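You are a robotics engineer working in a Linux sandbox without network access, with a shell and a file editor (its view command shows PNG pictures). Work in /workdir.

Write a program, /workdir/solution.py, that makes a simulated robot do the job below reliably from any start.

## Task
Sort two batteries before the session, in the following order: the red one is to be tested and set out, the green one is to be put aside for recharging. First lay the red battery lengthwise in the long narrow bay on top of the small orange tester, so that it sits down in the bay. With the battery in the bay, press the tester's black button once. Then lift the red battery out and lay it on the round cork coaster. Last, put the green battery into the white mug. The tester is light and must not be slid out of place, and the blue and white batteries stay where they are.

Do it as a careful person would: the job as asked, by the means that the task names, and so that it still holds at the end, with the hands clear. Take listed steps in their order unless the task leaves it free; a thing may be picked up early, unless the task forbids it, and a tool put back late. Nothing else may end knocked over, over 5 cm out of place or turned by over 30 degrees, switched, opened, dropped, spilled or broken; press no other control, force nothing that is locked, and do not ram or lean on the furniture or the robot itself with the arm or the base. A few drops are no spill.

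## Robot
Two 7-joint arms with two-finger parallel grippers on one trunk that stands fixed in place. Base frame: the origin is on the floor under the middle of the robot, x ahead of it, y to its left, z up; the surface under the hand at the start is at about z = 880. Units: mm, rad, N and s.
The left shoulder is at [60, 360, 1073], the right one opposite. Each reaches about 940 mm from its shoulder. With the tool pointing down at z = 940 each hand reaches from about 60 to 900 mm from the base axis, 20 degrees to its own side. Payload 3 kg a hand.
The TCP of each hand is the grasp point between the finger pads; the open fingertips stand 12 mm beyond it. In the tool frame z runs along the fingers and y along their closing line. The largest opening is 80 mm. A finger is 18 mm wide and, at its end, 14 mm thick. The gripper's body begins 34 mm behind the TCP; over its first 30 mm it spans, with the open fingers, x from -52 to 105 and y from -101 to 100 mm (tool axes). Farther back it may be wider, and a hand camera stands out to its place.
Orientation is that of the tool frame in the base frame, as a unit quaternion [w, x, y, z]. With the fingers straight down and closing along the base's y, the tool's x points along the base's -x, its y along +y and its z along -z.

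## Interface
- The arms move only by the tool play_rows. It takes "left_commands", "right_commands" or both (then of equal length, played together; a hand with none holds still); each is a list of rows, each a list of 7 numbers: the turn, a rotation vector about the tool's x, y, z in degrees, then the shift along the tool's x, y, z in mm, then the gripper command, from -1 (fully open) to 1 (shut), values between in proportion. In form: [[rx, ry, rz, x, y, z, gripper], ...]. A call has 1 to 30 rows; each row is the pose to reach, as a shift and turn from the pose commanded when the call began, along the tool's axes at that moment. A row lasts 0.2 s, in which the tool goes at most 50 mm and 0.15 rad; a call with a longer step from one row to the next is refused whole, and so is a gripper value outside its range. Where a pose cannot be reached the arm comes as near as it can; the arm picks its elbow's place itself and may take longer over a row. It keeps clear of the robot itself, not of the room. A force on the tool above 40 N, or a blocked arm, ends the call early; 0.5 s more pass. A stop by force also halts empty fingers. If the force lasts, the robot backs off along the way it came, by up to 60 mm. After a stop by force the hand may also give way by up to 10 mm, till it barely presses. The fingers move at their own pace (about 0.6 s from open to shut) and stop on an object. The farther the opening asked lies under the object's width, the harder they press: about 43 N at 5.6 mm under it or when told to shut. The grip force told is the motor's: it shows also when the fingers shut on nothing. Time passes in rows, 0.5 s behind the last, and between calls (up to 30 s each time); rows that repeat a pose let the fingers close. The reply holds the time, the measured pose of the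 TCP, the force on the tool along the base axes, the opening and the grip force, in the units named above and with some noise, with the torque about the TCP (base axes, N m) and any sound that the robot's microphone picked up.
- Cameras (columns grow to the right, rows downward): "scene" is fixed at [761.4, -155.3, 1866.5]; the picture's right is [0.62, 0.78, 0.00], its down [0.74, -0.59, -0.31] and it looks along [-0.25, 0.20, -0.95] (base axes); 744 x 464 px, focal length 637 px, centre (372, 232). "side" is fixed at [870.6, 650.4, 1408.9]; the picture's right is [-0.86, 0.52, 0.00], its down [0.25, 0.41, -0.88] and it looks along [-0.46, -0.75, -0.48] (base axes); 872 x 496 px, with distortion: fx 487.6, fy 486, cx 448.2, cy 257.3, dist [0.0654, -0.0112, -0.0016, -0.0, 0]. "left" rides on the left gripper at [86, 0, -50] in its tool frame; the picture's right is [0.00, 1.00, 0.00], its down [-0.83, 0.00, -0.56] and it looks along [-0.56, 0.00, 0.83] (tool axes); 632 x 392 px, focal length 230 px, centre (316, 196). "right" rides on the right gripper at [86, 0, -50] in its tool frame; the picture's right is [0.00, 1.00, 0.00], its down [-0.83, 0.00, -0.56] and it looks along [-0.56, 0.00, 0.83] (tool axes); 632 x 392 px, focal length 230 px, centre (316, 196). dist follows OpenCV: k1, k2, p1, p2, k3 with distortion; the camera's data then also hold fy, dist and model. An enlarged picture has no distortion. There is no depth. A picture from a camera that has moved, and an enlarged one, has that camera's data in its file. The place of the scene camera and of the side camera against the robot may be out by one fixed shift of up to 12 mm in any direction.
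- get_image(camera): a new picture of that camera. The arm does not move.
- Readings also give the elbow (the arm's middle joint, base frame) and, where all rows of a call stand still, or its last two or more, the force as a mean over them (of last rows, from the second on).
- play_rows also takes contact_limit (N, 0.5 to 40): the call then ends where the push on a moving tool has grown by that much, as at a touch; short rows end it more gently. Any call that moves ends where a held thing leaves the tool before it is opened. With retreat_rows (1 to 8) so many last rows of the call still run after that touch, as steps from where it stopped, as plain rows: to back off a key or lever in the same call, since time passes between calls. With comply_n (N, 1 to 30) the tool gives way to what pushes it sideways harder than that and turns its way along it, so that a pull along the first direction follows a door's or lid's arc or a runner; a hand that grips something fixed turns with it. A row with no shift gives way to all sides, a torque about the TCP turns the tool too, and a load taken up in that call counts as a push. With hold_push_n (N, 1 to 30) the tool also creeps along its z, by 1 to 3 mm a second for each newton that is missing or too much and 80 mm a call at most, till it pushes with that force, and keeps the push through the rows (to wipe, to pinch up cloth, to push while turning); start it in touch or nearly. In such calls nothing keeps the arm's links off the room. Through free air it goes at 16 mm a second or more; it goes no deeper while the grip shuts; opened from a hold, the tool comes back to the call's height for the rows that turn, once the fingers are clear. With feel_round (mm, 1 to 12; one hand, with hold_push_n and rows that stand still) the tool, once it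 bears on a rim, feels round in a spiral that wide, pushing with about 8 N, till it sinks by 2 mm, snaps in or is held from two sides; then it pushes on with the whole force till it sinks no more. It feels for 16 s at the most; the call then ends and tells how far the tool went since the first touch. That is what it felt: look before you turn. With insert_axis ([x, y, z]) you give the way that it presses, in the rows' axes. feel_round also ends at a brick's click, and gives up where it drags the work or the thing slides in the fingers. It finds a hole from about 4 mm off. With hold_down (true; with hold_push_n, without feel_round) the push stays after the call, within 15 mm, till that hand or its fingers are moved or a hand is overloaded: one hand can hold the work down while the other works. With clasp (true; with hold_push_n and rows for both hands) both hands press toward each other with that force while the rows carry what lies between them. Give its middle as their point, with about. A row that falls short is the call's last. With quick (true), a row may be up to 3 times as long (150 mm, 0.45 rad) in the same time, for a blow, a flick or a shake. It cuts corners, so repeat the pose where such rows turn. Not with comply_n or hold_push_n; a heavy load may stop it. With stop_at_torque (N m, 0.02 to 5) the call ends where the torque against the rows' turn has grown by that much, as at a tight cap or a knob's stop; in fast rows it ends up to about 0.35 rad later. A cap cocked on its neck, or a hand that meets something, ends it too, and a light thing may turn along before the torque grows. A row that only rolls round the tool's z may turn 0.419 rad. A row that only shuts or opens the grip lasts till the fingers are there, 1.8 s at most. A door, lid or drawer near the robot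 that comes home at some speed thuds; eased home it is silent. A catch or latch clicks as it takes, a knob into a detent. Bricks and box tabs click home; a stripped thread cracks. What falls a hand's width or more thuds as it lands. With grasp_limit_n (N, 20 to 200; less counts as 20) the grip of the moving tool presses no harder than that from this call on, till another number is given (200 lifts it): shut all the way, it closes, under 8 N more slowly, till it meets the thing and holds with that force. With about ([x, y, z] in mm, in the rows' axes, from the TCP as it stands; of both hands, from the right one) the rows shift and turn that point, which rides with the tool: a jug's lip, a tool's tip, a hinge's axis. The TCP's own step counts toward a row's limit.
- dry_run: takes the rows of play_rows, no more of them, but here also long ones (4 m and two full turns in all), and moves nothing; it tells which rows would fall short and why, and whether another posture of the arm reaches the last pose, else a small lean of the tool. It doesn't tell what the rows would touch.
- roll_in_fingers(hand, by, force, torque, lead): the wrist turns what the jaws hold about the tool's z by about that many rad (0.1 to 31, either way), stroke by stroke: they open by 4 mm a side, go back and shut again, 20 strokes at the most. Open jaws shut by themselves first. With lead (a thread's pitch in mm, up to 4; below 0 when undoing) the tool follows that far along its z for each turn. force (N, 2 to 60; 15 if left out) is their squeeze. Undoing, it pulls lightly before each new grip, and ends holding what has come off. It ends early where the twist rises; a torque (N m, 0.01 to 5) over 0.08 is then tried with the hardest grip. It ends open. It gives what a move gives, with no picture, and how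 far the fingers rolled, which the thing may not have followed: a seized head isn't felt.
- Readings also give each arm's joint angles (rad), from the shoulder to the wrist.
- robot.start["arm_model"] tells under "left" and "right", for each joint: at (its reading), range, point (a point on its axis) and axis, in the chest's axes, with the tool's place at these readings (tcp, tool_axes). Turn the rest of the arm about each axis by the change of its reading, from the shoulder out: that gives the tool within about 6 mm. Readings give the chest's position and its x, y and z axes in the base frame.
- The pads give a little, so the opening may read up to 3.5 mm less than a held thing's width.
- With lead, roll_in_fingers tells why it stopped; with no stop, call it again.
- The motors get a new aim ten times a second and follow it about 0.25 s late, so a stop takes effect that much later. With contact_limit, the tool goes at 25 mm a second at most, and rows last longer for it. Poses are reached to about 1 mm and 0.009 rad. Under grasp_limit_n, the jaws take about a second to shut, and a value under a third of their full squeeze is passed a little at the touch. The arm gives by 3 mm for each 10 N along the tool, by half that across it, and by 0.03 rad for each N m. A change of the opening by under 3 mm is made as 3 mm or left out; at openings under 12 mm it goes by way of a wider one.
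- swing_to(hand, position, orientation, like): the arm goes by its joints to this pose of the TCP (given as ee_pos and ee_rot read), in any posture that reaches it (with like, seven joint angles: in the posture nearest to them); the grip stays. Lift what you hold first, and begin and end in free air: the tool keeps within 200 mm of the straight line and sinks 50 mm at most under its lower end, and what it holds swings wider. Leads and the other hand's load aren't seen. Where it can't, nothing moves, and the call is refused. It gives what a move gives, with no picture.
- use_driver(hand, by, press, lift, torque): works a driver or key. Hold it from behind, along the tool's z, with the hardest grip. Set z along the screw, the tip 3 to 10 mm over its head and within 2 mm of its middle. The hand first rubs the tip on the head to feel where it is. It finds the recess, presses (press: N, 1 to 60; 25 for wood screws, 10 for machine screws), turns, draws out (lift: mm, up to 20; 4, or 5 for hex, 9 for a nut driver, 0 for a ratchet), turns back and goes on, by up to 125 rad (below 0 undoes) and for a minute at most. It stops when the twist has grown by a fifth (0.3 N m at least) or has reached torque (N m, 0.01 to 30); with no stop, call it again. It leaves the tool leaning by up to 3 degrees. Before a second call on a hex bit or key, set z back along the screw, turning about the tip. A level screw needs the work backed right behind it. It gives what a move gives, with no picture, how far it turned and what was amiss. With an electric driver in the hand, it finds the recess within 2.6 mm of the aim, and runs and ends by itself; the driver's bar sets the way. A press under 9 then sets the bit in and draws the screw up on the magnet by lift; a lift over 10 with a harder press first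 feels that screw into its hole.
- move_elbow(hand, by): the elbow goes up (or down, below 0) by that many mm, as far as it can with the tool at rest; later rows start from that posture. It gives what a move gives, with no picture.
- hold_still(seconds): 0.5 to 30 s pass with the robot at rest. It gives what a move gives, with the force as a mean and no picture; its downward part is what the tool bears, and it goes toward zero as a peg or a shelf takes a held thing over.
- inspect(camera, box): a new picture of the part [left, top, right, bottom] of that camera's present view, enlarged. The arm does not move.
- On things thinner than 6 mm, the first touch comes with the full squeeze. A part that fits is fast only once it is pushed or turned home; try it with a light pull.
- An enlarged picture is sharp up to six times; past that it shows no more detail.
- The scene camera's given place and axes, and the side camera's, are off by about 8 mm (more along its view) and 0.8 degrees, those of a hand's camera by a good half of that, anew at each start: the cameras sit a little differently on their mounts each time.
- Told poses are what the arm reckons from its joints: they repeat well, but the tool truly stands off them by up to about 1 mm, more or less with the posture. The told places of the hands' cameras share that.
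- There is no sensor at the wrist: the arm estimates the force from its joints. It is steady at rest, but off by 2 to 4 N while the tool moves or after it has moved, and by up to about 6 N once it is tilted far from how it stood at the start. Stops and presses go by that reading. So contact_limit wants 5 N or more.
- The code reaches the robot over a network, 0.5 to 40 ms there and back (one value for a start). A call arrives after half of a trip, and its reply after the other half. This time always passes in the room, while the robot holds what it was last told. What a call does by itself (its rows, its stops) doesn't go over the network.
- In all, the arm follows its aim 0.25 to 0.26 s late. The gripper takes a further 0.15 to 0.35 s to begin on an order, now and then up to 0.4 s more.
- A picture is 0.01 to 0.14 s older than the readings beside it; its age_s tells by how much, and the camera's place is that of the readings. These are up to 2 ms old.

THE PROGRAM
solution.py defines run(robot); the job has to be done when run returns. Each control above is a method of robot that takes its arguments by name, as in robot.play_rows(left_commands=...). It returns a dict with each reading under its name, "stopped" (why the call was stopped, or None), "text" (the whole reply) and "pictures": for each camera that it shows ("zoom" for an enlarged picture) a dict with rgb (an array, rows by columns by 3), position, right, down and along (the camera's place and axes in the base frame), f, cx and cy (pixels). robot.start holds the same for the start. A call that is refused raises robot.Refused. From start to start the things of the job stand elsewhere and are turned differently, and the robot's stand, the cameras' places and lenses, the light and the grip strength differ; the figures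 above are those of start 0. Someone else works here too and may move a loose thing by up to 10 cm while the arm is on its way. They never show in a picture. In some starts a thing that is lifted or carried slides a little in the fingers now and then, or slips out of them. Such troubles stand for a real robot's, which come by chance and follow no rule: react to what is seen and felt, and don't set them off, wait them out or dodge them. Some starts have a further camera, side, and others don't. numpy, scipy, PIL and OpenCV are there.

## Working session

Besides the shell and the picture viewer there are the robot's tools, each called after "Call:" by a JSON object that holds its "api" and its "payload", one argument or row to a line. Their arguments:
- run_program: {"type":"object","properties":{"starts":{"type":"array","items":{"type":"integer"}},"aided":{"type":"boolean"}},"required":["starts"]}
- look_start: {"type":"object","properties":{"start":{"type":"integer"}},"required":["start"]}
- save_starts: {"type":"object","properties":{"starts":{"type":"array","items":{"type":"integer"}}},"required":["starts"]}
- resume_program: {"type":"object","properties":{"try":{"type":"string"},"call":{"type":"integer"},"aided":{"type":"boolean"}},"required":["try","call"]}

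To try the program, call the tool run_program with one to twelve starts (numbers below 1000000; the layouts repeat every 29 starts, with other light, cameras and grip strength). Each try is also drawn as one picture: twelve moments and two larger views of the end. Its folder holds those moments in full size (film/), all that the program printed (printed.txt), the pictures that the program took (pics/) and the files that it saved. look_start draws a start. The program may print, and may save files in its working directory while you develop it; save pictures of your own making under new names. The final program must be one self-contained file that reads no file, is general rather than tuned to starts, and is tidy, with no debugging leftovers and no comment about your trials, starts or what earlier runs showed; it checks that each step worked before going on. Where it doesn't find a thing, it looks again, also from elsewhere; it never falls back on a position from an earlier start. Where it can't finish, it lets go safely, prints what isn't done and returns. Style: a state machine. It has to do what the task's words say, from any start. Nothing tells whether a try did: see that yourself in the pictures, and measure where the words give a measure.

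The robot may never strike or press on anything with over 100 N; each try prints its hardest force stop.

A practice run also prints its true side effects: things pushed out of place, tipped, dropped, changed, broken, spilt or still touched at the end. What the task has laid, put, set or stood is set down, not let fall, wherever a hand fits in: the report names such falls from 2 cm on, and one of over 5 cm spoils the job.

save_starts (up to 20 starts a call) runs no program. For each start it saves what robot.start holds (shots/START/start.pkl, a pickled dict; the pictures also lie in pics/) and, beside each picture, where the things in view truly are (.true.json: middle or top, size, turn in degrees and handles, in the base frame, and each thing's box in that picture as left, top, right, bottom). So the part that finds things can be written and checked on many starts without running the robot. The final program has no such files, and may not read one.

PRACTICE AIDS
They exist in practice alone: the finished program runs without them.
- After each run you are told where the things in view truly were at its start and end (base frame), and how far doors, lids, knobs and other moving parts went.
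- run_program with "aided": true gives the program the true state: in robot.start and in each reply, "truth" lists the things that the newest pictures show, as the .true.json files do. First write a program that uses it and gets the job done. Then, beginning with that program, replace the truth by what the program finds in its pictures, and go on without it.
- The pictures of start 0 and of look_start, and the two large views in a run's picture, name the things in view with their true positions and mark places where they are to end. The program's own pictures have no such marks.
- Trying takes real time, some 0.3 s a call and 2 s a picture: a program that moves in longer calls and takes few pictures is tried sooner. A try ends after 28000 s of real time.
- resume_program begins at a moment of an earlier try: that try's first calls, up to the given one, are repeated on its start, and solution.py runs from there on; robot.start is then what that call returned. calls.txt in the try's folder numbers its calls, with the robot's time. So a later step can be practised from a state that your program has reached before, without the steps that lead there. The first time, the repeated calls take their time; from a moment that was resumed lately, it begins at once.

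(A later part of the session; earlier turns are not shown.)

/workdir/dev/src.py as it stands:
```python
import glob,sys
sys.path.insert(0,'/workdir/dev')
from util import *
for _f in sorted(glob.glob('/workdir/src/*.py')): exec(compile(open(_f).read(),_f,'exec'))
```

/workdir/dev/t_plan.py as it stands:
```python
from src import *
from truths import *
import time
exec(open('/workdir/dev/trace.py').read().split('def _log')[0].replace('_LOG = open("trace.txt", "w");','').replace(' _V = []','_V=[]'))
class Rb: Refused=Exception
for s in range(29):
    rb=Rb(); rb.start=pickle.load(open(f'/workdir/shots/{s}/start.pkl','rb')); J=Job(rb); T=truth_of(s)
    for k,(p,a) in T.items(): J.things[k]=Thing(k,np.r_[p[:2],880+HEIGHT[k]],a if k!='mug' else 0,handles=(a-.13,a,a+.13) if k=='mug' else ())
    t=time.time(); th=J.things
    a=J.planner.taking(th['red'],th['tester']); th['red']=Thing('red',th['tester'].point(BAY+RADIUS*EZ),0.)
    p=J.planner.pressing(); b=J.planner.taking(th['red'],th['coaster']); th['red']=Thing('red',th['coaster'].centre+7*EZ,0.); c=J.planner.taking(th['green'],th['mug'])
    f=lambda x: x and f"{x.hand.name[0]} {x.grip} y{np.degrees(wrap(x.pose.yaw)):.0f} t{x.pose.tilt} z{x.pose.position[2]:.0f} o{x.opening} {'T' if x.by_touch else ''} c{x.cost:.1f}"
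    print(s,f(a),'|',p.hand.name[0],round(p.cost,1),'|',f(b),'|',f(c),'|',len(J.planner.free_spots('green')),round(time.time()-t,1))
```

```bash
cd /workdir && sed -n 900,1452p solution.py
```

```text
        high = pose.at_height(max(pose.position[2] + HOVER, self.table.height + 80))
        distance, swing = hand.pose.gap(pose)
        cost = max(hand.strain(pose), hand.strain(high)) + 7 * abs(pose.tilt) + distance / 400
        cost += 0.25 * abs(hand.unwound(pose).yaw - hand.pose.yaw) - 2 * (distance < 30 and swing < 0.12)
        for plan in self.failed:
            distance, swing = plan.pose.gap(pose)
            cost += 3 * (plan.hand is hand and distance < 20 and swing < 0.14)
        return cost

    def cheapest(self, plans, fitted):
        """The best plan, counting the room beside the hand; fitted gives it as the margin allows, or None."""
        options = [(plan.cost + cost, plan, margin) for plan in plans for margin, cost in MARGINS]
        for cost, plan, margin in sorted(options, key=lambda option: option[0]):
            plan = fitted(plan, margin) if cost < np.inf else None
            if plan:
                return replace(plan, cost=cost)
        return None

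    def taking(self, battery, goal):
        """How to take the battery so that it can be brought to the goal."""
        plans, can_arrive = [], False
        for hand, (grip, (depth, turns, openings, offsets)) in product(self.hands, GRIPS.items()):
            for against in turns:
                load = Thing(battery.kind, depth * EZ, np.pi + against)
                onward = self.placing(hand, load, grip, goal, from_here=False)
                can_arrive |= bool(onward)
                for tilt, (shift, skew) in product(TILTS, offsets):
                    pose = Pose(battery.centre, battery.yaw + against + skew, tilt)
                    pose = pose.bringing(depth * EZ, battery.centre + shift * heading(pose.yaw - skew))
                    cost = self.effort(hand, pose) + abs(shift) / 3 + 10 * abs(skew)
                    is_true = abs(shift) < 10 if grip == "side" else abs(shift) < 5 and not skew
                    cost += min(onward.cost, DETOUR) if onward and is_true else DETOUR
                    cost += DETOUR * sum(other.gap(pose)[0] < 12 and abs(np.sin(other.yaw - pose.yaw)) < 0.3
                                         for other in self.bumped)
                    for opening, by_touch in product(openings, (False, True)[:1 + (grip == "end")]):
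                        extra = 1.5 * (opening < openings[0]) + 6 * by_touch
                        plans.append(Plan(cost + extra, hand, pose, opening + 24 * abs(skew), grip, by_touch))

        def fitted(plan, margin):
            fingers, body = self.table.floor(plan.pose, plan.opening, margin, [battery.kind])
            height = fingers if plan.by_touch else max(fingers + 2.5, plan.pose.position[2])
            most = 4.7 if plan.by_touch else 2 + 3.5 * abs(plan.pose.tilt)
            if height < body or height - plan.pose.position[2] > most:
                return None
            return replace(plan, pose=plan.pose.at_height(height))

        return self.cheapest(plans, fitted) if can_arrive else None

    def placing(self, hand, load, grip, goal, from_here=True):
        """How to bring the load to the goal: the tester, the coaster, the mug or a free spot."""
        if {"tester": "end", "mug": "side"}.get(goal.kind, grip) != grip:
            return None
        yaws, costs = ROUND, np.zeros(len(ROUND))
        local, point = load.centre, goal.centre + RADIUS * EZ
        tilts = TILTS if grip == "end" else [np.clip(-np.arctan(load.axis[2] / load.axis[0]), -0.6, 0.6)]
        if goal.kind == "tester":  # best with the plus end at the bay's mark
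            yaws, costs = goal.yaw + load.yaw + np.array([np.pi, 0]), [0, 2]
            point = goal.point(BAY + RADIUS * EZ)
        elif goal.kind == "mug":
            local, point, tilts = np.array([0.4 * load.centre[0], 0, TIP]), goal.centre - MUG_DEPTH * EZ, TILTS[:5]
        plans = []
        for (yaw, cost), tilt in product(zip(yaws, costs), tilts):
            pose = Pose(point, yaw, tilt).bringing(local, point)
            cost += self.effort(hand, pose) if from_here else hand.strain(pose.raised(HOVER)) + 7 * abs(tilt)
            plans.append(Plan(cost, hand, pose, HELD_WIDTH[grip] + 10, grip))

        def fitted(plan, margin):
            fingers, body = self.table.floor(plan.pose, plan.opening, margin, [load.kind])
            height = plan.pose.position[2]
            if goal.kind == "mug":
                return plan if height > body else None
            if fingers > height + 9 or max(height, fingers) < body:
                return None
            return replace(plan, pose=plan.pose.at_height(max(height, fingers)))

        return self.cheapest(plans, fitted)

    def pressing(self):
        tester = self.table.things["tester"]
        point = tester.point(BUTTON) + TIP * EZ
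        poses = [Pose(point, tester.yaw + yaw) for yaw in ROUND[::3]]
        plans = [Plan(self.effort(hand, pose), hand, pose) for hand, pose in product(self.hands, poses)]
        return self.cheapest(plans, lambda plan, margin: plan if max(
            self.table.floor(plan.pose, 0, margin, ["tester"])) < point[2] - 6 else None)

    def pinching(self):
        """How to take the mug by its rim, away from the handle."""
        mug = self.table.things["mug"]
        plans = []
        for hand, yaw, side in product(self.hands, ROUND, (1, -1)):
            out = side * heading(yaw + np.pi / 2)
            if all(out @ heading(way) < 0.5 for way in mug.handles):
                pose = Pose(mug.centre + (MUG_INNER + MUG_OUTER) / 2 * out - 6 * EZ, yaw)
                plans.append(Plan(self.effort(hand, pose), hand, pose, 24.0))
        return self.cheapest(plans, lambda plan, margin: plan)

    def looking(self, hands, point, distance):
        """A pose from which a hand's camera looks nearly straight down on the point."""
        plans = []
        for hand, yaw in product(hands, ROUND):
            pose = Pose(point, yaw, 0.3).bringing(hand.mount[0], point + distance * (EZ - 0.06 * heading(yaw)))
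            plans.append(Plan(self.effort(hand, pose), hand, pose, hand.opening))
        return self.cheapest(plans, lambda plan, margin: plan if max(
            self.table.floor(plan.pose, plan.opening, 3 * margin, [])) < plan.pose.position[2] - 15 else None)

    def free_spots(self, held):
        """Bare places between the things, which are sure to be on the table, the roomiest first."""
        things = self.table.things
        spots = np.array([one.centre + part * (other.centre - one.centre)
                          for one, other in combinations(things.values(), 2) for part in np.linspace(0, 1, 15)])
        spots[:, 2] = self.table.height
        room = np.min([np.linalg.norm((spots - thing.centre)[:, :2], axis=1) - ROOM[kind]
                       for kind, thing in things.items() if kind != held], 0)
        worth = np.minimum(room, 60) - np.linalg.norm((spots - things[held].centre)[:, :2], axis=1) / 20
        return [Thing("spot", spots[index]) for index in np.argsort(-worth) if room[index] > 0]

    def ways_out(self, planning):
        """The ways in which a shift of the mug lets the planning succeed, the roomiest first."""
        things = self.table.things
        mug = things["mug"]
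        outline = [mug.centre, *(mug.centre + 45 * heading(way) for way in mug.handles)]

        def room(way):
            return min(level_distance(point + MUG_SHIFT * way, thing.centre) - SPAN[kind]
                       for point in outline for kind, thing in things.items() if thing is not mug)

        for way in sorted(map(heading, ROUND[::2]), key=room, reverse=True)[:7]:
            things["mug"] = replace(mug, centre=mug.centre + MUG_SHIFT * way)
            plan = planning()
            things["mug"] = mug
            if plan:
                yield way


# ---------------------------------------------------------------- the state machine

STEPS = ("lay the red battery in the tester's bay", "press the tester's button",
         "lay the red battery on the coaster", "put the green battery into the mug")
NAMES = {"red": "red battery", "green": "green battery"}
OUTLOOKS = ((520, 150, 0), (640, 380, 0), (660, 200, -1.2), (420, 330, 0))  # x, y and yaw of the left hand
MOST_VISITS = 9


class Job:
    """Each state is a method that returns the next one; a Setback leads to after_setback."""

    def __init__(self, robot):
        self.troubles = (Setback, robot.Refused)
        self.hands = [Hand(robot, "left"), Hand(robot, "right")]
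        self.fixed = [Camera(robot, name) for name in ("scene", "side") if name in robot.start["pictures"]]
        self.table = Table()
        self.things = self.table.things
        self.planner = Planner(self.table, self.hands)
        self.planning = self.plan = None  # how the last plan was made, and that plan
        self.done = 0  # how many of the STEPS hold
        self.surveys = 0
        self.origin = None  # where the battery in hand was taken
        self.hitches = 0  # setbacks since then
        self.mug_offset = np.zeros(3)  # by which a hand has set the mug aside

    # ---- moving and looking

    @property
    def holder(self):
        return next((hand for hand in self.hands if hand.load), None)

    @property
    def errand(self):
        """The battery whose turn it is, and where it has to go."""
        return (("red", "tester"), ("red", "tester"), ("red", "coaster"), ("green", "mug"))[min(self.done, 3)]

    def safe_height(self, hand, pose):
        if "mug" not in self.things:
            return self.table.height + MUG_HEIGHT + 60
        held = [hand.load.kind] if hand.load else []
        return max(self.table.height + 80, *np.add(self.table.floor(pose, hand.opening, 60, held), [32, 12]))

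    def move(self, hand, goal):
        """Up, across and, feeling its way, down again."""
        start, goal = hand.pose, hand.unwound(goal)
        distance, swing = start.gap(goal)
        height = max(start.position[2], goal.position[2])
        if distance > 15 or swing > 0.25:
            safe = max(self.safe_height(hand, start.towards(goal, part)) for part in np.linspace(0, 1, 11))
            if start.position[2] < safe - 5:
                hand.go(start.at_height(safe))
            height = max(safe, goal.position[2])
            if max(hand.strain(hand.pose.towards(goal, part)) for part in (0.2, 0.4)) > 3:  # too far out to rise
                hand.go(goal.towards(start, 0.5).at_height(hand.position[2]))
        hand.go(goal.at_height(height))
        if not hand.lower(goal.position[2]):
            raise Setback(f"something is in the {hand.name} hand's way")

    def park(self, hand):
        if np.linalg.norm(hand.position - hand.rest.position) > 20:
            self.move(hand, hand.rest)

    def travel(self, hand, goal):
        """Moves one hand, with the other out of its way."""
        self.park(self.hands[hand is self.hands[0]])
        self.move(hand, goal)

    def nearest_hands(self, kind):
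        if kind not in self.things:
            return self.hands
        return sorted(self.hands, key=lambda hand: np.linalg.norm(hand.position - self.things[kind].centre))

    def look_down_on(self, point, distance):
        plan = self.planner.looking([self.holder] if self.holder else self.hands, point, distance)
        if plan:
            self.travel(plan.hand, plan.pose)

    def find(self, kind):
        """Looks from where the hands are, then where a fixed camera hints, then from other places."""
        def seen(cameras):
            thing = next(filter(None, (self.table.seek(camera, kind) for camera in cameras)), None)
            return thing and self.table.note(thing)

        if seen(self.nearest_hands(kind)):
            return self.things[kind]
        if seen(self.fixed):
            self.look_down_on(self.things[kind].centre, 240)
            if seen(self.nearest_hands(kind)):
                return self.things[kind]
        for (x, y, yaw), hand in product(OUTLOOKS, self.hands):
            self.travel(hand, Pose(np.array([x, hand.side * y, self.table.height + 300]), hand.side * yaw, 0.2))
            if seen([hand]):
                return self.things[kind]
        raise Setback(f"the {NAMES.get(kind, kind)} is not to be found")

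    def near(self, kind, distance):
        """The kinds of the other things that stand so near to this one."""
        return [other for other, thing in self.things.items()
                if other != kind and level_distance(thing.centre, self.things[kind].centre) < distance]

    def view_mug(self, distance):
        """Looks at the mug from straight above, following it if it has been moved."""
        for _ in range(3):
            before = self.things["mug"].centre
            self.look_down_on(before, distance)
            if level_distance(self.find("mug").centre, before) < 12:
                break
        return self.things["mug"]

    def expect_mug(self, sightings):
        """Checks that the fixed cameras do not see the mug elsewhere than they did."""
        for camera, before in sightings:
            now = before and self.table.seek(camera, "mug")
            if now and 12 < level_distance(now.centre, before.centre) < 130:
                self.things["mug"].centre += now.centre - before.centre
                raise Setback("the mug has been moved")

    def approach(self, planning, look, hover=HOVER, beside=()):
        """Brings a hand over the planned pose, and follows the aim until a look from there bears it out.

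        For work beside things that stand near the tall mug, the mug is looked at too.
        """
        self.planning, sightings = planning, []
        if set(beside) & set(self.near("mug", 220)):
            sightings = [(camera, self.table.seek(camera, "mug")) for camera in self.fixed]
            self.view_mug(190)
        for attempt in range(7):
            self.plan = plan = planning()
            if not plan:
                raise NoRoom("there is no room or reach for the hand")
            hand = plan.hand
            distance, swing = hand.pose.gap(plan.pose)
            if not hand.load and plan.opening != hand.opening:
                hand.open_to(plan.opening)
            if attempt and distance < 4 and swing < 0.1 and hand.position[2] < plan.pose.position[2] + 2 * hover:
                hand.align(plan.pose)
                return plan
            self.travel(hand, plan.pose.raised(hover))
            self.expect_mug(sightings)
            look()
        raise Setback("the aim does not settle")

    def carry_to(self, kind, hover=HOVER):
        """Brings the load over the tester, the coaster or the mug."""
        hand = self.holder

        def look():
            self.find(kind)
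            hand.check_load()

        return self.approach(lambda: self.planner.placing(hand, hand.load, hand.grip, self.things[kind]),
                             look, hover)

    def release(self, hand, room):
        load = hand.load
        way = hand.rotation @ load.axis
        self.things[load.kind] = Thing(load.kind, hand.pose.point(load.centre), np.arctan2(way[1], way[0]))
        hand.let_go(room)

    def shift_mug(self, way):
        """Takes the mug by its rim, lifts it a little and sets it down so far off."""
        plan = self.approach(self.planner.pinching, lambda: self.find("mug"), HOVER + MUG_DEPTH)
        hand, before = plan.hand, self.things["mug"].centre
        if not hand.lower(plan.pose.position[2]):
            raise Setback("the fingers do not get over the mug's rim")
        hand.open_to(0)
        if 1.5 < hand.reading("width") < 8:
            hand.shift(6 * EZ, 2)
            hand.shift(way, 4, contact_limit=2 * TOUCH)
            hand.lower(plan.pose.position[2] - 1)
            self.things["mug"].centre = before + way
        hand.let_go(20)
        self.mug_offset += self.view_mug(190).centre - before

    def is_bare(self, spot):
        """Whether a hand's camera sees nothing but the table round the spot."""
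        for hand in self.hands:
            if hand.outlook().inside(hand.outlook().project(spot.centre), 20):
                points, colour, sight = flattened(hand.close_up(spot.centre, 70), spot.centre, (44, 44))
                sight &= np.linalg.norm((points - self.things["mug"].centre)[..., :2], axis=-1) > 70  # its shadow
                rough = np.linalg.norm(np.gradient(blurred(colour[..., 2], 0.8)), axis=0)
                tinted = np.linalg.norm((colour - hand.table_colour)[..., :2], axis=-1)
                if sight.mean() > 0.5:
                    return ((rough > 0.07) | (tinted > 0.2))[sight].mean() < 0.02
        return True

    # ---- states

    def survey(self):
        for hand in self.hands:
            place = np.array([540 + 40 * (self.surveys % 3), hand.side * 230, TABLE + 330 - 50 * (self.surveys % 3)])
            hand.go(Pose(place))
        self.surveys += 1
        for hand in self.hands:
            hand.calibrate()
        self.table.height = self.find("tester").centre[2] - TESTER[2]
        for kind in ("mug", "coaster", "green", "red"):
            self.find(kind)
        self.look_down_on(self.things["tester"].centre, 200)
        self.table.height = self.find("tester").centre[2] - TESTER[2]
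        for kind, thing in self.things.items():
            thing.centre[2] = self.table.height + HEIGHT[kind]
        return self.take

    def take(self):
        kind, goal = self.errand
        in_bay = self.table.seated(self.things[kind])

        def look():
            if in_bay:  # its walls hide the battery's sides, and tell its place better
                tester = self.find("tester")
                self.things[kind].centre = tester.point(BAY + RADIUS * EZ)
                self.things[kind].yaw = tester.yaw + np.pi * (self.things[kind].axis @ tester.axis < 0)
            else:
                self.find(kind)

        look()
        plan = self.approach(lambda: self.planner.taking(self.things[kind], self.things[goal]), look,
                             beside=[kind, goal])
        hand, battery = plan.hand, self.things[kind]
        is_down = hand.touch_down(plan.pose) < 3 if plan.by_touch else hand.lower(plan.pose.position[2])
        if not is_down:
            self.planner.bumped.append(plan.pose)
            raise Setback("the fingers do not get down beside the battery")
        if plan.by_touch:
            hand.ease_off()
        hand.open_to(0)
        if abs(hand.reading("width") - HELD_WIDTH[plan.grip]) > 2.5:
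            hand.open_to(plan.opening)
            raise Setback(f"the fingers did not close on the {kind} battery")
        centre, axis = (battery.centre - hand.position) @ hand.rotation, battery.axis @ hand.rotation
        quarter = np.round(np.arctan2(axis[1], axis[0]) / (np.pi / 2)) * np.pi / 2
        hand.grip, hand.load = plan.grip, Thing(kind, centre * [1, 0, 1], quarter, np.arcsin(axis[2]))
        self.origin, self.hitches = hand.pose, 0
        hand.shift(HOVER * EZ, 5)
        return self.check_grip

    def check_grip(self):
        hand, goal = self.holder, self.errand[1]
        hand.check_load()
        if abs(hand.load.centre[0]) > 11 or not self.planner.placing(hand, hand.load, hand.grip, self.things[goal]):
            return self.lay_aside
        return {"tester": self.seat, "coaster": self.lay_on_coaster, "mug": self.put_into_mug}[goal]

    def lay_aside(self):
        """Sets the battery down on a free place, or else where it came from, to take it anew."""
        hand = self.holder
        tried = []
        for spot in self.planner.free_spots(hand.load.kind):
            if len(tried) > 4 or any(level_distance(spot.centre, other.centre) < 40 for other in tried):
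                continue
            self.plan = plan = self.planner.placing(hand, hand.load, hand.grip, spot)
            if plan:
                tried.append(spot)
                self.travel(hand, plan.pose.raised(2 * HOVER))
                if self.is_bare(spot):
                    hand.touch_down(plan.pose)
                    self.release(hand, 12)
                    return self.take
        self.travel(hand, self.origin.raised(HOVER))
        hand.touch_down(self.origin)
        self.release(hand, 9)
        return self.take

    def seat(self):
        """The battery is in the bay once the fingertips beside it stand on the tester."""
        plan = self.carry_to("tester")
        hand, tester = plan.hand, self.things["tester"]
        caught = np.clip((hand.load.centre[2] + RADIUS - TIP) / 2, 1.2, 2.5)
        for along in (0, 1.4, -1.4, 2.6, -2.6):
            met = hand.touch_down(replace(plan.pose, position=plan.pose.position + along * tester.axis))
            if -3 < met < caught:
                hand.ease_off()
                self.release(hand, 9)
                return self.check_seat
            if not 0 < met < 8:
                break
            hand.shift((8 - met) * EZ, 3)
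        raise Setback("the red battery does not go down into the bay")

    def check_seat(self):
        self.look_down_on(self.things["tester"].point(BAY), 170)
        self.find("tester")
        self.done = int(self.table.seated(self.find("red")))
        return self.press if self.done else self.take

    def press(self):
        plan = self.approach(self.planner.pressing, lambda: self.find("tester"), beside=["tester"])
        hand, top = plan.hand, plan.pose.position[2]
        if not hand.lower(top + 4):
            raise Setback("the fingers do not get down to the button")
        for way in (top - 3.5 - hand.position[2], -1.5, -1.5):
            stopped = hand.shift(way * EZ, 1.0)
            if "click" in str(hand.reply.get("heard")):
                self.done = 2
            if self.done == 2 or stopped:
                break
        if hand.position[2] > top - 3.5:  # held up at the end of the button's way
            self.done = 2
        hand.shift(HOVER * EZ, 6)
        if self.done < 2:
            raise Setback("the button was missed")
        return self.take

    def lay_on_coaster(self):
        plan = self.carry_to("coaster")
        if abs(plan.hand.touch_down(plan.pose)) > 6.5:
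            raise Setback("the red battery does not come down on the coaster")
        self.release(plan.hand, 12)
        return self.check_coaster

    def red_is_on_coaster(self):
        return level_distance(self.find("coaster").centre, self.find("red").centre) < COASTER_RADIUS - LENGTH / 2

    def check_coaster(self):
        self.look_down_on(self.things["coaster"].centre, 190)
        self.done = 3 if self.red_is_on_coaster() else 2
        return self.check_mug if self.done == 3 and self.green_may_be_in_mug() else self.take

    def green_may_be_in_mug(self):
        return level_distance(self.things["green"].centre, self.things["mug"].centre) < MUG_OUTER

    def put_into_mug(self):
        plan = self.carry_to("mug", HOVER + MUG_DEPTH)
        hand, mug = plan.hand, self.things["mug"]
        if not hand.lower(plan.pose.position[2]):
            raise Setback("the green battery does not go down into the mug")
        if not rim_is_in_place(hand.close_up(mug.centre, MUG_OUTER), mug):
            raise Setback("the mug's rim is not round the green battery")
        self.release(hand, 6)
        return self.check_mug

    def check_mug(self):
        top = self.view_mug(170).centre
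        hand = self.nearest_hands("mug")[0]
        points, colour, sight = flattened(hand.close_up(top, 50), top, (MUG_INNER, MUG_INNER))
        within = sight & (np.linalg.norm(points - top, axis=-1) < MUG_INNER - 1)
        if likeness(colour - hand.table_colour, TINT["green"])[within].sum() * CELL ** 2 < 40:
            return self.take
        self.done = 4
        return self.put_mug_back if np.linalg.norm(self.mug_offset) > 8 else self.finish

    def finish(self):
        if not self.red_is_on_coaster():
            self.done = 2
            return self.take
        for hand in self.hands:
            self.park(hand)
        return None

    def make_room(self):
        """Sets the mug a little farther from what it crowds."""
        foot = self.view_mug(190).centre - MUG_HEIGHT * EZ
        for way in self.planner.ways_out(self.planning):
            spot = Thing("spot", foot + (MUG_OUTER + MUG_SHIFT) * way)
            self.look_down_on(spot.centre, 260)
            if self.is_bare(spot):
                self.shift_mug(MUG_SHIFT * way)
                return self.press if self.done == 1 else self.take
        raise Setback("there is no better place for the mug")

    def put_mug_back(self):
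        self.shift_mug(-self.mug_offset)
        return self.check_mug

    def after_setback(self, state, setback):
        """Gets the hands clear of the things, and picks the state that starts the step over."""
        self.planner.failed += [self.plan] if self.plan else []
        self.plan = None
        for hand in self.hands:
            if hand.position[2] < self.table.height + 120:
                hand.shift(HOVER * EZ, 6)
        if self.holder:
            self.hitches += 1
            return self.check_grip if self.hitches < 2 else self.lay_aside
        if isinstance(setback, NoRoom) and state not in (self.make_room, self.put_mug_back):
            return self.make_room
        if state in (self.survey, self.finish, self.check_seat, self.check_coaster, self.check_mug):
            return state
        if self.done == 1:
            return self.check_seat
        return self.check_mug if state in (self.put_into_mug, self.put_mug_back) else self.look_again

    def look_again(self):
        kind = self.errand[0]
        self.look_down_on(self.things[kind].centre, 260)
        self.find(kind)
        for other in self.near(kind, 200):
            self.find(other)
        return self.take

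    def give_up(self):
        """Sets down what is held and takes the hands away."""
        for _ in range(3):
            with suppress(*self.troubles):
                if self.holder:
                    self.lay_aside()
        for hand in self.hands:
            with suppress(*self.troubles):
                self.park(hand)

    def run(self):
        state, visits = self.survey, Counter()
        while state and visits[state, self.done] < MOST_VISITS:
            visits[state, self.done] += 1
            try:
                state = state()
            except self.troubles as setback:
                print(f"{state.__name__}: {setback}")
                with suppress(*self.troubles):
                    state = self.after_setback(state, setback)
        if state:
            self.give_up()
        print("Not done: " + "; ".join(STEPS[self.done:]) if self.done < len(STEPS) else "All done.")


def run(robot):
    Job(robot).run()
```

```bash
cd /workdir && awk 'length>120' solution.py | wc -l; awk '{ if (length>m) m=length } END {print m}' solution.py; python -m pyflakes solution.py 2>&1 | head; time python dev/t_plan.py 2>&1 | tail -40 | cut -c1-220
```

```text
0
117
python3.13: No module named pyflakes
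0 l end y93 t0.0 z897 o66  c5.3 | r 0.4 | l end y-90 t0.0 z916 o66 T c7.1 | r side y51 t0.0 z896 o32  c0.6 | 28 0.8
1 l end y156 t0.0 z897 o66  c2.4 | l 0.4 | l end y-90 t0.0 z916 o66 T c6.8 | r side y53 t0.0 z896 o32  c1.4 | 34 0.8
2 l end y-3 t0.0 z897 o66  c0.2 | r 0.6 | l end y-90 t0.0 z916 o66 T c6.9 | r side y69 t0.0 z896 o32  c0.3 | 57 0.8
3 r end y-43 t0.0 z897 o66  c4.7 | r 0.7 | l end y-90 t0.0 z916 o66 T c7.0 | r side y85 t0.0 z896 o32  c0.4 | 31 0.9
4 l end y-178 t0.0 z897 o66  c1.2 | l 0.3 | l end y-90 t0.0 z916 o66 T c6.6 | r side y-51 t0.0 z896 o32  c0.5 | 55 0.8
5 l end y-29 t0.0 z897 o66  c0.4 | r 0.5 | l end y-90 t0.0 z916 o66 T c6.8 | r side y102 t0.0 z896 o32  c0.7 | 26 1.1
6 l end y-85 t0.0 z897 o66  c0.8 | r 0.4 | l end y-90 t0.0 z916 o66 T c7.0 | r side y25 t0.0 z896 o32  c0.6 | 52 0.8
7 l end y161 t0.0 z897 o66  c1.7 | l 0.5 | l end y-90 t0.0 z916 o66 T c6.9 | r side y-71 t0.0 z896 o32  c0.7 | 40 0.8
8 l end y-163 t0.0 z897 o66  c1.3 | l 0.5 | l end y-90 t0.0 z916 o66 T c6.8 | r side y14 t0.0 z896 o32  c0.2 | 48 0.8
9 l end y-23 t0.0 z897 o66  c0.5 | r 0.6 | l end y-90 t0.0 z916 o66 T c7.1 | r side y68 t0.0 z896 o32  c0.9 | 20 0.9
10 l end y40 t0.0 z897 o66  c0.9 | r 0.6 | l end y-90 t0.0 z916 o66 T c7.1 | r side y-19 t0.0 z896 o32  c0.9 | 24 0.8
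11 r end y-10 t0.0 z897 o66  c0.9 | r 0.6 | l end y-90 t0.0 z916 o66 T c7.0 | r side y61 t0.0 z896 o32  c0.8 | 6 1.0
12 l end y-18 t-0.15 z897 o66  c2.6 | l 0.6 | l end y-90 t0.0 z916 o66 T c6.9 | r side y-45 t0.0 z896 o32  c0.5 | 30 1.1
13 l end y76 t0.0 z897 o66  c0.9 | r 0.6 | l end y-90 t0.0 z916 o66 T c7.1 | r side y57 t0.0 z896 o32  c0.3 | 49 0.9
14 l end y46 t0.0 z897 o66  c0.6 | r 0.6 | l end y-90 t0.0 z916 o66 T c7.1 | r side y-62 t-0.15 z896 o38.0  c4.2 | 32 1.0
15 l end y-8 t0.0 z897 o66  c0.3 | l 0.5 | l end y-90 t0.0 z916 o66 T c6.8 | r side y-4 t0.0 z896 o32  c0.3 | 22 0.8
16 l end y-12 t0.0 z897 o66  c0.4 | r 0.5 | l end y-90 t0.0 z916 o66 T c6.8 | r side y-28 t0.0 z896 o32  c0.5 | 28 1.1
17 r end y117 t0.0 z897 o66  c1.3 | l 0.5 | l end y-90 t0.0 z916 o66 T c7.8 | r side y10 t0.0 z896 o32  c0.2 | 40 0.9
18 l end y-160 t0.0 z897 o66  c1.3 | r 0.6 | l end y-90 t0.0 z916 o66 T c7.0 | r side y72 t0.0 z896 o32  c0.5 | 44 0.9
19 l end y-46 t0.0 z897 o66  c2.6 | r 0.5 | l end y-90 t0.0 z916 o66 T c7.1 | r side y70 t0.0 z896 o32  c0.6 | 58 0.9
20 l end y-161 t0.0 z897 o66  c1.0 | l 0.6 | l end y-90 t0.0 z916 o66 T c6.9 | r side y-1 t0.0 z896 o32  c0.3 | 47 1.0
21 l end y-16 t0.0 z897 o66  c0.7 | r 0.6 | l end y-90 t0.0 z916 o66 T c6.9 | r side y56 t-0.3 z897 o44.0  c8.6 | 32 1.4
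22 l end y-109 t0.0 z897 o66  c1.0 | r 0.9 | l end y-90 t0.0 z916 o66 T c7.1 | r side y67 t-0.3 z897 o32  c2.7 | 39 0.9
23 l end y-146 t0.0 z897 o66  c1.1 | r 0.5 | l end y-90 t0.0 z916 o66 T c7.0 | r side y-32 t0.0 z896 o32  c0.3 | 59 1.0
24 l end y-58 t0.0 z897 o66  c2.7 | r 0.6 | l end y-90 t0.0 z916 o66 T c7.0 | r side y35 t0.0 z896 o32  c0.4 | 53 0.9
25 l end y-66 t-0.3 z897 o66  c7.6 | l 0.7 | l end y-90 t0.0 z916 o66 T c7.0 | r side y0 t0.0 z896 o32  c-1.9 | 46 1.0
26 l end y-98 t0.0 z897 o66  c0.9 | l 0.6 | l end y-90 t0.0 z916 o66 T c8.0 | r side y-23 t0.3 z897 o38.0  c5.2 | 25 0.9
27 l end y25 t0.0 z897 o66  c1.6 | r 0.6 | l end y-90 t0.0 z916 o66 T c7.0 | r side y98 t0.0 z896 o32  c0.8 | 20 1.0
28 r end y-43 t0.0 z897 o66  c1.3 | l 0.5 | l end y-90 t0.0 z916 o66 T c6.8 | r side y54 t0.0 z896 o32  c0.6 | 57 1.3
real	0m31.036s
user	0m30.420s
sys	0m0.687s
```

```bash
cd /workdir && cat runs/022_start48/printed.txt | head -20; grep -n -i -E "state|setback|inject|plan" runs/022_start48/trace.txt | cut -c1-200 | head -70
```

```text
INJECT red end at [587.5, 66.8, 959.2]
seat: the red battery slipped from the fingers
INJECT red end at [579.8, 88.3, 956.6]
lay_on_coaster: the red battery slipped from the fingers
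take: the fingers do not get down beside the battery
take: the fingers do not get down beside the battery
INJECT green side at [694.8, -354.4, 1025.2]
put_into_mug: the green battery slipped from the fingers
All done.
37:   taking  red[704.2, 229.4, 887.1] yaw-135.2 p0.3 q1.10 tester[583.1, 30.1, 904.1] yaw0.2 p0.0 q1.00 -> plan(left [704.2, 229.4, 897.4] yaw-45 t0.00 end o66 touch=False c2.7) 
44:   taking  red[704.0, 228.8, 887.1] yaw-135.5 p-0.0 q1.10 tester[583.1, 30.1, 904.1] yaw0.2 p0.0 q1.00 -> plan(left [704.0, 228.8, 897.4] yaw-46 t0.00 end o66 touch=False c0.0) 
52:   placing  left red[-0.5, 0.2, 9.7] yaw-89.9 p-0.2 q1.04 end tester[583.1, 30.1, 904.1] yaw0.2 p0.0 q1.00 -> plan(left [582.8, 60.6, 916.5] yaw-90 t0.00 end o59.0 touch=False c2.7) 
54:   placing  left red[-0.5, 0.2, 9.7] yaw-89.9 p-0.2 q1.04 end tester[583.1, 30.1, 904.1] yaw0.2 p0.0 q1.00 -> plan(left [582.8, 60.6, 916.5] yaw-90 t0.00 end o59.0 touch=False c2.7) 
56:!! INJECT [587.5, 66.8, 959.2]
57:!! SETBACK seat the red battery slipped from the fingers
74:   taking  red[587.4, 34.5, 911.1] yaw179.2 p-0.1 q0.92 tester[583.3, 29.9, 904.3] yaw0.2 p0.0 q0.89 -> plan(left [587.4, 34.5, 921.4] yaw269 t0.00 end o66 touch=False c3.5) 
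81:   taking  red[587.4, 35.0, 911.1] yaw180.0 p-0.0 q1.07 tester[583.3, 29.9, 904.3] yaw0.2 p0.0 q0.89 -> plan(left [587.4, 38.0, 921.4] yaw270 t0.00 end o66 touch=False c2.0) 
86:   taking  red[587.1, 35.4, 911.1] yaw178.0 p-0.0 q1.04 tester[583.3, 29.9, 904.3] yaw0.2 p0.0 q0.89 -> plan(left [587.1, 35.4, 921.4] yaw268 t0.00 end o66 touch=False c1.0) 
94:   placing  left red[-1.1, 0.3, 10.2] yaw-89.9 p0.2 q1.04 end tester[583.3, 29.9, 904.3] yaw0.2 p0.0 q0.89 -> plan(left [582.9, 61.0, 916.7] yaw-90 t0.00 end o59.0 touch=False c3.1) 
96:   placing  left red[-1.1, 0.3, 10.2] yaw-89.9 p0.2 q1.04 end tester[583.3, 29.9, 904.3] yaw0.2 p0.0 q0.89 -> plan(left [582.9, 61.0, 916.7] yaw-90 t0.00 end o59.0 touch=False c3.1) 
104:   placing  left red[-0.9, 0.3, 10.2] yaw-89.9 p0.3 q1.10 end tester[582.9, 30.5, 904.0] yaw0.3 p0.0 q1.00 -> plan(left [582.5, 61.4, 916.4] yaw-90 t0.00 end o59.0 touch=False c3.0) 
123:   pressing  -> plan(left [567.1, 14.4, 920.6] yaw270 t0.00  o0.0 touch=False c0.0) 
130:   pressing  -> plan(left [567.1, 14.7, 920.1] yaw270 t0.00  o0.0 touch=False c-2.0) 
142:   taking  red[582.8, 61.1, 902.8] yaw180.2 p-0.0 q1.10 coaster[540.2, 453.7, 886.1] yaw0.0 p0.0 q0.97 -> plan(left [582.8, 59.6, 917.5] yaw270 t0.15 end o66 touch=True c7.2) 
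149:   taking  red[583.0, 60.8, 903.0] yaw180.3 p-0.0 q1.10 coaster[540.2, 453.7, 886.1] yaw0.0 p0.0 q0.97 -> plan(left [583.0, 59.3, 917.6] yaw270 t0.15 end o66 touch=True c5.1) 
160:   placing  left red[-1.8, 0.3, 15.1] yaw-90.0 p-0.0 q1.10 end coaster[540.2, 453.7, 886.1] yaw0.0 p0.0 q0.97 -> plan(left [540.0, 455.5, 908.3] yaw270 t0.00 end o59.0 touch=False c1.0) 
162:   placing  left red[-1.8, 0.3, 15.1] yaw-90.0 p-0.0 q1.10 end coaster[540.2, 453.7, 886.1] yaw0.0 p0.0 q0.97 -> plan(left [540.0, 455.5, 908.3] yaw270 t0.00 end o59.0 touch=False c1.0) 
163:!! INJECT [579.8, 88.3, 956.6]
164:!! SETBACK lay_on_coaster the red battery slipped from the fingers
179:   taking  red[580.1, 89.3, 887.1] yaw-179.7 p-0.0 q1.10 coaster[540.2, 453.7, 886.1] yaw0.0 p0.0 q0.97 -> plan(left [580.1, 92.3, 897.4] yaw-90 t0.00 end o66 touch=False c6.2) 
186:   taking  red[589.5, 89.1, 887.1] yaw0.2 p0.0 q1.10 coaster[540.2, 453.7, 886.1] yaw0.0 p0.0 q0.97 -> plan(left [589.5, 92.1, 897.4] yaw-90 t0.00 end o66 touch=False c4.0) 
191:   taking  red[589.6, 89.1, 887.1] yaw0.1 p-0.1 q0.97 coaster[540.2, 453.7, 886.1] yaw0.0 p0.0 q0.97 -> plan(left [589.6, 92.1, 897.4] yaw-90 t0.00 end o66 touch=False c4.0) 
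194:!! SETBACK take the fingers do not get down beside the battery
210:   taking  red[579.6, 89.3, 887.1] yaw-179.6 p-0.0 q1.01 coaster[540.2, 453.7, 886.1] yaw0.0 p0.0 q0.97 -> plan(left [579.5, 93.8, 897.3] yaw-90 t-0.15 end o66 touch=False c21.2) 
216:   taking  red[588.9, 89.7, 887.1] yaw0.1 p0.1 q1.04 coaster[540.2, 453.7, 886.1] yaw0.0 p0.0 q0.97 -> plan(left [588.9, 94.3, 897.3] yaw-90 t-0.15 end o66 touch=False c16.6) 
221:   taking  red[588.7, 89.6, 887.1] yaw-0.5 p-0.0 q1.10 coaster[540.2, 453.7, 886.1] yaw0.0 p0.0 q0.97 -> plan(left [588.8, 94.1, 897.3] yaw-91 t-0.15 end o66 touch=False c19.1) 
227:!! SETBACK take the fingers do not get down beside the battery
243:   taking  red[579.4, 89.5, 887.1] yaw-179.6 p0.0 q1.01 coaster[540.2, 453.7, 886.1] yaw0.0 p0.0 q0.97 -> plan(right [578.7, 101.3, 897.9] yaw-263 t0.60 end o68.88 touch=False c29.2) 
251:   taking  red[580.5, 89.7, 887.1] yaw-179.8 p0.0 q1.10 coaster[540.2, 453.7, 886.1] yaw0.0 p0.0 q0.97 -> plan(right [580.5, 100.2, 897.7] yaw-270 t0.45 end o66 touch=False c34.3) 
257:   taking  red[580.6, 89.7, 887.1] yaw-179.8 p-0.0 q0.70 coaster[540.2, 453.7, 886.1] yaw0.0 p0.0 q0.97 -> plan(right [580.5, 100.2, 897.7] yaw-270 t0.45 end o66 touch=False c32.3) 
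268:   placing  right red[5.8, -0.3, 15.3] yaw90.2 p0.0 q1.10 end spot[564.7, 212.0, 880.1] yaw0.0 p0.0 q0.00 -> plan(right [559.5, 214.7, 902.4] yaw150 t0.00 end o59.0 touch=False c0.6) 
282:   taking  red[560.0, 215.8, 887.1] yaw-120.2 p-0.0 q1.10 coaster[540.2, 453.7, 886.1] yaw0.0 p0.0 q0.97 -> plan(left [560.0, 215.8, 897.4] yaw-30 t0.00 end o66 touch=False c0.7) 
290:   taking  red[560.3, 214.9, 887.1] yaw-120.1 p-0.0 q1.10 coaster[540.2, 453.7, 886.1] yaw0.0 p0.0 q0.97 -> plan(left [560.3, 214.9, 897.4] yaw-30 t0.00 end o66 touch=False c-2.0) 
298:   placing  left red[-0.5, 0.3, 9.5] yaw-89.9 p0.3 q1.10 end coaster[540.2, 453.7, 886.1] yaw0.0 p0.0 q0.97 -> plan(left [539.7, 453.7, 902.6] yaw330 t0.00 end o59.0 touch=False c0.6) 
300:   placing  left red[-0.5, 0.3, 9.5] yaw-89.9 p0.3 q1.10 end coaster[540.2, 453.7, 886.1] yaw0.0 p0.0 q0.97 -> plan(left [539.7, 453.7, 902.6] yaw330 t0.00 end o59.0 touch=False c0.6) 
309:   placing  left red[-1.0, 0.3, 9.2] yaw-90.2 p-0.2 q0.86 end coaster[539.6, 453.4, 886.1] yaw0.0 p0.0 q0.96 -> plan(left [538.6, 453.6, 902.4] yaw330 t0.00 end o59.0 touch=False c-2.0) 
341:   taking  green[688.2, -185.0, 887.1] yaw-110.3 p-0.0 q1.10 mug[697.1, -384.4, 975.1] yaw0.0 p0.0 q0.95 h[296] -> plan(right [688.2, -185.0, 896.1] yaw70 t0.00 side o32 touch=False c1.2) 
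354:   taking  green[684.8, -184.4, 887.1] yaw-110.2 p0.4 q1.10 mug[697.1, -384.4, 975.1] yaw0.0 p0.0 q0.95 h[296] -> plan(right [684.8, -184.4, 896.1] yaw70 t0.00 side o32 touch=False c-2.0) 
362:   placing  right green[2.4, -0.0, 7.4] yaw0.3 p-0.2 q0.82 side mug[697.1, -384.4, 975.1] yaw0.0 p0.0 q0.95 h[296] -> plan(right [697.3, -383.5, 963.5] yaw75 t0.00 side o23.0 touch=False c0.5) 
364:   placing  right green[2.4, -0.0, 7.4] yaw0.3 p-0.2 q0.82 side mug[697.1, -384.4, 975.1] yaw0.0 p0.0 q0.95 h[296] -> plan(right [697.3, -383.5, 963.5] yaw75 t0.00 side o23.0 touch=False c0.5) 
366:!! INJECT [694.8, -354.4, 1025.2]
367:!! SETBACK put_into_mug the green battery slipped from the fingers
```

```bash
cd /workdir && sed -n 172,194p runs/022_start48/trace.txt | cut -c1-220; cat dev/vw.py; cat dev/trace.py | head -80
```

```text
      fit 46 tester[583.1, 30.8, 903.9] yaw0.2 p0.0 q1.00
   sight  left tester[583.2, 30.8, 904.0] yaw0.3 p0.0 q0.98 -> tester[583.1, 30.8, 903.9] yaw0.2 p0.0 q1.00 
== take t=131.2 cpu=19
   seated  red[580.1, 89.3, 887.1] yaw-179.5 p0.0 q0.97 -> False 
      fit 47 red[580.1, 89.3, 887.2] yaw-179.7 p-0.0 q0.91
      fit 48 red[580.1, 89.3, 887.3] yaw-179.7 p-0.0 q1.10
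   sight  left red[580.1, 89.3, 887.1] yaw-179.5 p0.0 q0.97 -> red[580.1, 89.3, 887.1] yaw-179.7 p-0.0 q1.10 
   taking  red[580.1, 89.3, 887.1] yaw-179.7 p-0.0 q1.10 coaster[540.2, 453.7, 886.1] yaw0.0 p0.0 q0.97 -> plan(left [580.1, 92.3, 897.4] yaw-90 t0.00 end o66 touch=False c6.2) 
   open_to left 66 -> None @[583.0, 9.4, 1090.2] yaw-90 t0.30 F[-2.3, -1.5, -1.6] w66.7  
   go left [580.1, 92.3, 960.1] yaw-90 t0.00 -> None @[579.9, 92.5, 960.4] yaw-90 t-0.00 F[-0.9, -1.9, 1.5] w66.7  
   shift left [-0.0, -0.0, -24.97] 4.0 -> False @[580.0, 92.7, 934.7] yaw-90 t0.00 F[-0.9, -0.2, 0.0] w66.7  
      fit 49 red[589.6, 89.0, 887.1] yaw0.2 p0.0 q1.10
      fit 50 red[589.6, 89.0, 887.1] yaw0.2 p0.0 q1.10
   sight  left red[580.1, 89.3, 887.1] yaw-179.7 p-0.0 q1.10 -> red[589.5, 89.1, 887.1] yaw0.2 p0.0 q1.10 
   taking  red[589.5, 89.1, 887.1] yaw0.2 p0.0 q1.10 coaster[540.2, 453.7, 886.1] yaw0.0 p0.0 q0.97 -> plan(left [589.5, 92.1, 897.4] yaw-90 t0.00 end o66 touch=False c4.0) 
   go left [589.5, 92.1, 935.4] yaw-90 t0.00 -> None @[589.8, 92.0, 935.9] yaw-90 t0.00 F[-2.6, 1.5, -1.3] w66.7  
      fit 51 red[589.6, 89.1, 887.2] yaw0.1 p-0.1 q0.97
      fit 52 red[589.6, 89.1, 887.1] yaw0.0 p-0.0 q0.97
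   sight  left red[589.5, 89.1, 887.1] yaw0.2 p0.0 q1.10 -> red[589.6, 89.1, 887.1] yaw0.1 p-0.1 q0.97 
   taking  red[589.6, 89.1, 887.1] yaw0.1 p-0.1 q0.97 coaster[540.2, 453.7, 886.1] yaw0.0 p0.0 q0.97 -> plan(left [589.6, 92.1, 897.4] yaw-90 t0.00 end o66 touch=False c4.0) 
   shift left [-0.0, -0.0, -38.47] 4.0 -> True @[589.7, 90.9, 905.9] yaw-90 t-0.00 F[-2.8, -1.3, 1.8] w66.3 stopped in row 10 (left hand): the force on the tool changed by as much as was asked; the commanded pose now lie
   shift left [-0.0, -0.0, -8.47] 4.0 -> True @[589.5, 91.4, 905.9] yaw-90 t-0.00 F[-3.5, -1.5, -0.1] w66.3 stopped in row 3 (left hand): the force on the tool changed by as much as was asked; the commanded pose now lies
!! SETBACK take the fingers do not get down beside the battery
from src import *
def views(run):
    out=[]
    for name,rgb,pos,axes,f,c,hid,g,r,a in pickle.load(open(f'/workdir/runs/{run}/views.pkl','rb')):
        v=View(rgb.astype(np.float32),pos,axes,f,c,tuple(hid))
        out.append((name,v,Thing(**g),Thing(**r),a))
    return out
def draw(v,r):
    im=np.ascontiguousarray(v.rgb[...,::-1].astype(np.uint8))
    for h in v.hidden: cv2.polylines(im,[h],True,(255,200,0),1)
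    if r.kind in('red','green'): P=np.r_[sleeve_edges(r.centre,r.axis,v.position)[:,0],[r.centre+25*r.axis]]
    elif r.kind=='tester': P=placed(TESTER_EDGES,spin(r.yaw),r.centre)[:,0]
    else: P=ring_edge(r.centre,50 if r.kind=='coaster' else MUG_INNER,np.linspace(0,6.28,40),0)[:,0]
    for u in v.project(P): cv2.circle(im,tuple(np.round(np.clip(u,-999,9999)).astype(int)),1,(0,255,255),-1)
    return im
if __name__=='__main__':
    import sys
    ims=[]
    for arg in sys.argv[1:]:
        run,idx=arg.split(':'); V=views(run)
        for i in map(int,idx.split(',')):
            name,v,g,r,a=V[i]; im=draw(v,r); im=cv2.resize(im,(474,294),interpolation=cv2.INTER_AREA)
            cv2.putText(im,f'{run[4:]}:{i} {r.kind} q{r.quality:.2f} z{r.centre[2]:.1f}',(4,14),0,.5,(255,255,255),1); ims.append(im)
    while len(ims)%3: ims.append(ims[0]*0)
    cv2.imwrite('/workdir/dev/m.png',np.concatenate([np.concatenate(ims[i:i+3],1) for i in range(0,len(ims),3)],0))


# ======== dev harness (not part of the final program)
import functools, pickle, time, traceback
_LOG = open("trace.txt", "w"); _V = []
def _r(x):
    if isinstance(x, Thing): return f"{x.kind}{np.round(x.centre,1).tolist()} yaw{np.degrees(x.yaw):.1f} p{np.degrees(x.pitch):.1f} q{x.quality:.2f}" + (f" h{np.round(np.degrees(x.handles)).astype(int).tolist() if len(x.handles)<12 else len(x.handles)}" if x.handles else "")
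    if isinstance(x, Pose): return f"{np.round(x.position,1).tolist()} yaw{np.degrees(x.yaw):.0f} t{x.tilt:.2f}"
    if isinstance(x, Plan): return f"plan({x.hand.name} {_r(x.pose)} {x.grip} o{x.opening} touch={x.by_touch} c{x.cost:.1f})"
    if isinstance(x, Camera): return x.name
    if isinstance(x, (np.ndarray, float)): return str(np.round(x, 2).tolist())
    if isinstance(x, View): return "view"
    if isinstance(x, (str, bool, int, np.bool_)) or x is None: return str(x)
    return getattr(x, "__name__", "")
def _log(*a): print(*a, file=_LOG, flush=True)
def _wrap(cls, name, extra=None, pre=False):
    f = getattr(cls, name)
    @functools.wraps(f)
    def g(self, *a, **k):
        if pre: _log("==", name, f"t={max(h.reply['time_s'] for h in self.hands)} cpu={time.process_time():.0f}")
        try: r = f(self, *a, **k)
        except Setback as e:
            if pre: _log("!! SETBACK", name, e)
            raise
        if not pre and k.get("from_here", True): _log("  ", name, _r(self), *map(_r, a), "->", _r(r), extra(self) if extra else "")
        return r
    setattr(cls, name, g)
def _h(h): return f"@{_r(h.pose)} F{h.reading('contact_force').tolist()} w{h.reading('width')} {h.reply['stopped'] or ''} {h.reply.get('heard','')}"
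for _n in ("go", "shift", "open_to"): _wrap(Hand, _n, _h)
_wrap(Hand, "touch_down"); _wrap(Hand, "check_load", lambda h: _r(h.load)); _wrap(Hand, "calibrate", lambda h: _r(h.change * [1, 1, 1, 57, 57, 57]))
_wrap(Table, "sight"); _wrap(Table, "seated"); _wrap(Job, "is_bare")
for _n in ("taking", "placing", "pressing", "pinching"): _wrap(Planner, _n)
for _n in ("survey take check_grip lay_aside seat check_seat press lay_on_coaster check_coaster put_into_mug check_mug finish look_again give_up make_room put_mug_back").split(): _wrap(Job, _n, pre=True)
_JC = {}
def _J(rgb):
    if _JC.get("k") is not rgb: _JC.update(k=rgb, v=rgb.astype(np.uint8))
    return _JC["v"]
def _fit(f):
    def g(view, guess, *a):
        r = f(view, guess, *a); _log("      fit", len(_V), _r(r))
        _V.append((f.__name__, _J(view.rgb), view.position, view.axes, view.f, view.centre, view.hidden, vars(guess), vars(r), a)); return r
    return g
for _k in FIT: FIT[_k] = _fit(FIT[_k])
_fm = fit_mount
def fit_mount(*a):
    r = _fm(*a); _log("      mount quality", round(r[1], 2)); return r
_fs = fit_sleeve
def fit_sleeve(view, guess, spread, *a):
    return _fit(_fs)(view, guess, spread, *a) if a else _fs(view, guess, spread)
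def run(robot):
    try: Job(robot).run()
    except Exception: _log(traceback.format_exc()); raise
    finally: _log("cpu", time.process_time()); pickle.dump(_V, open("views.pkl", "wb"))
```

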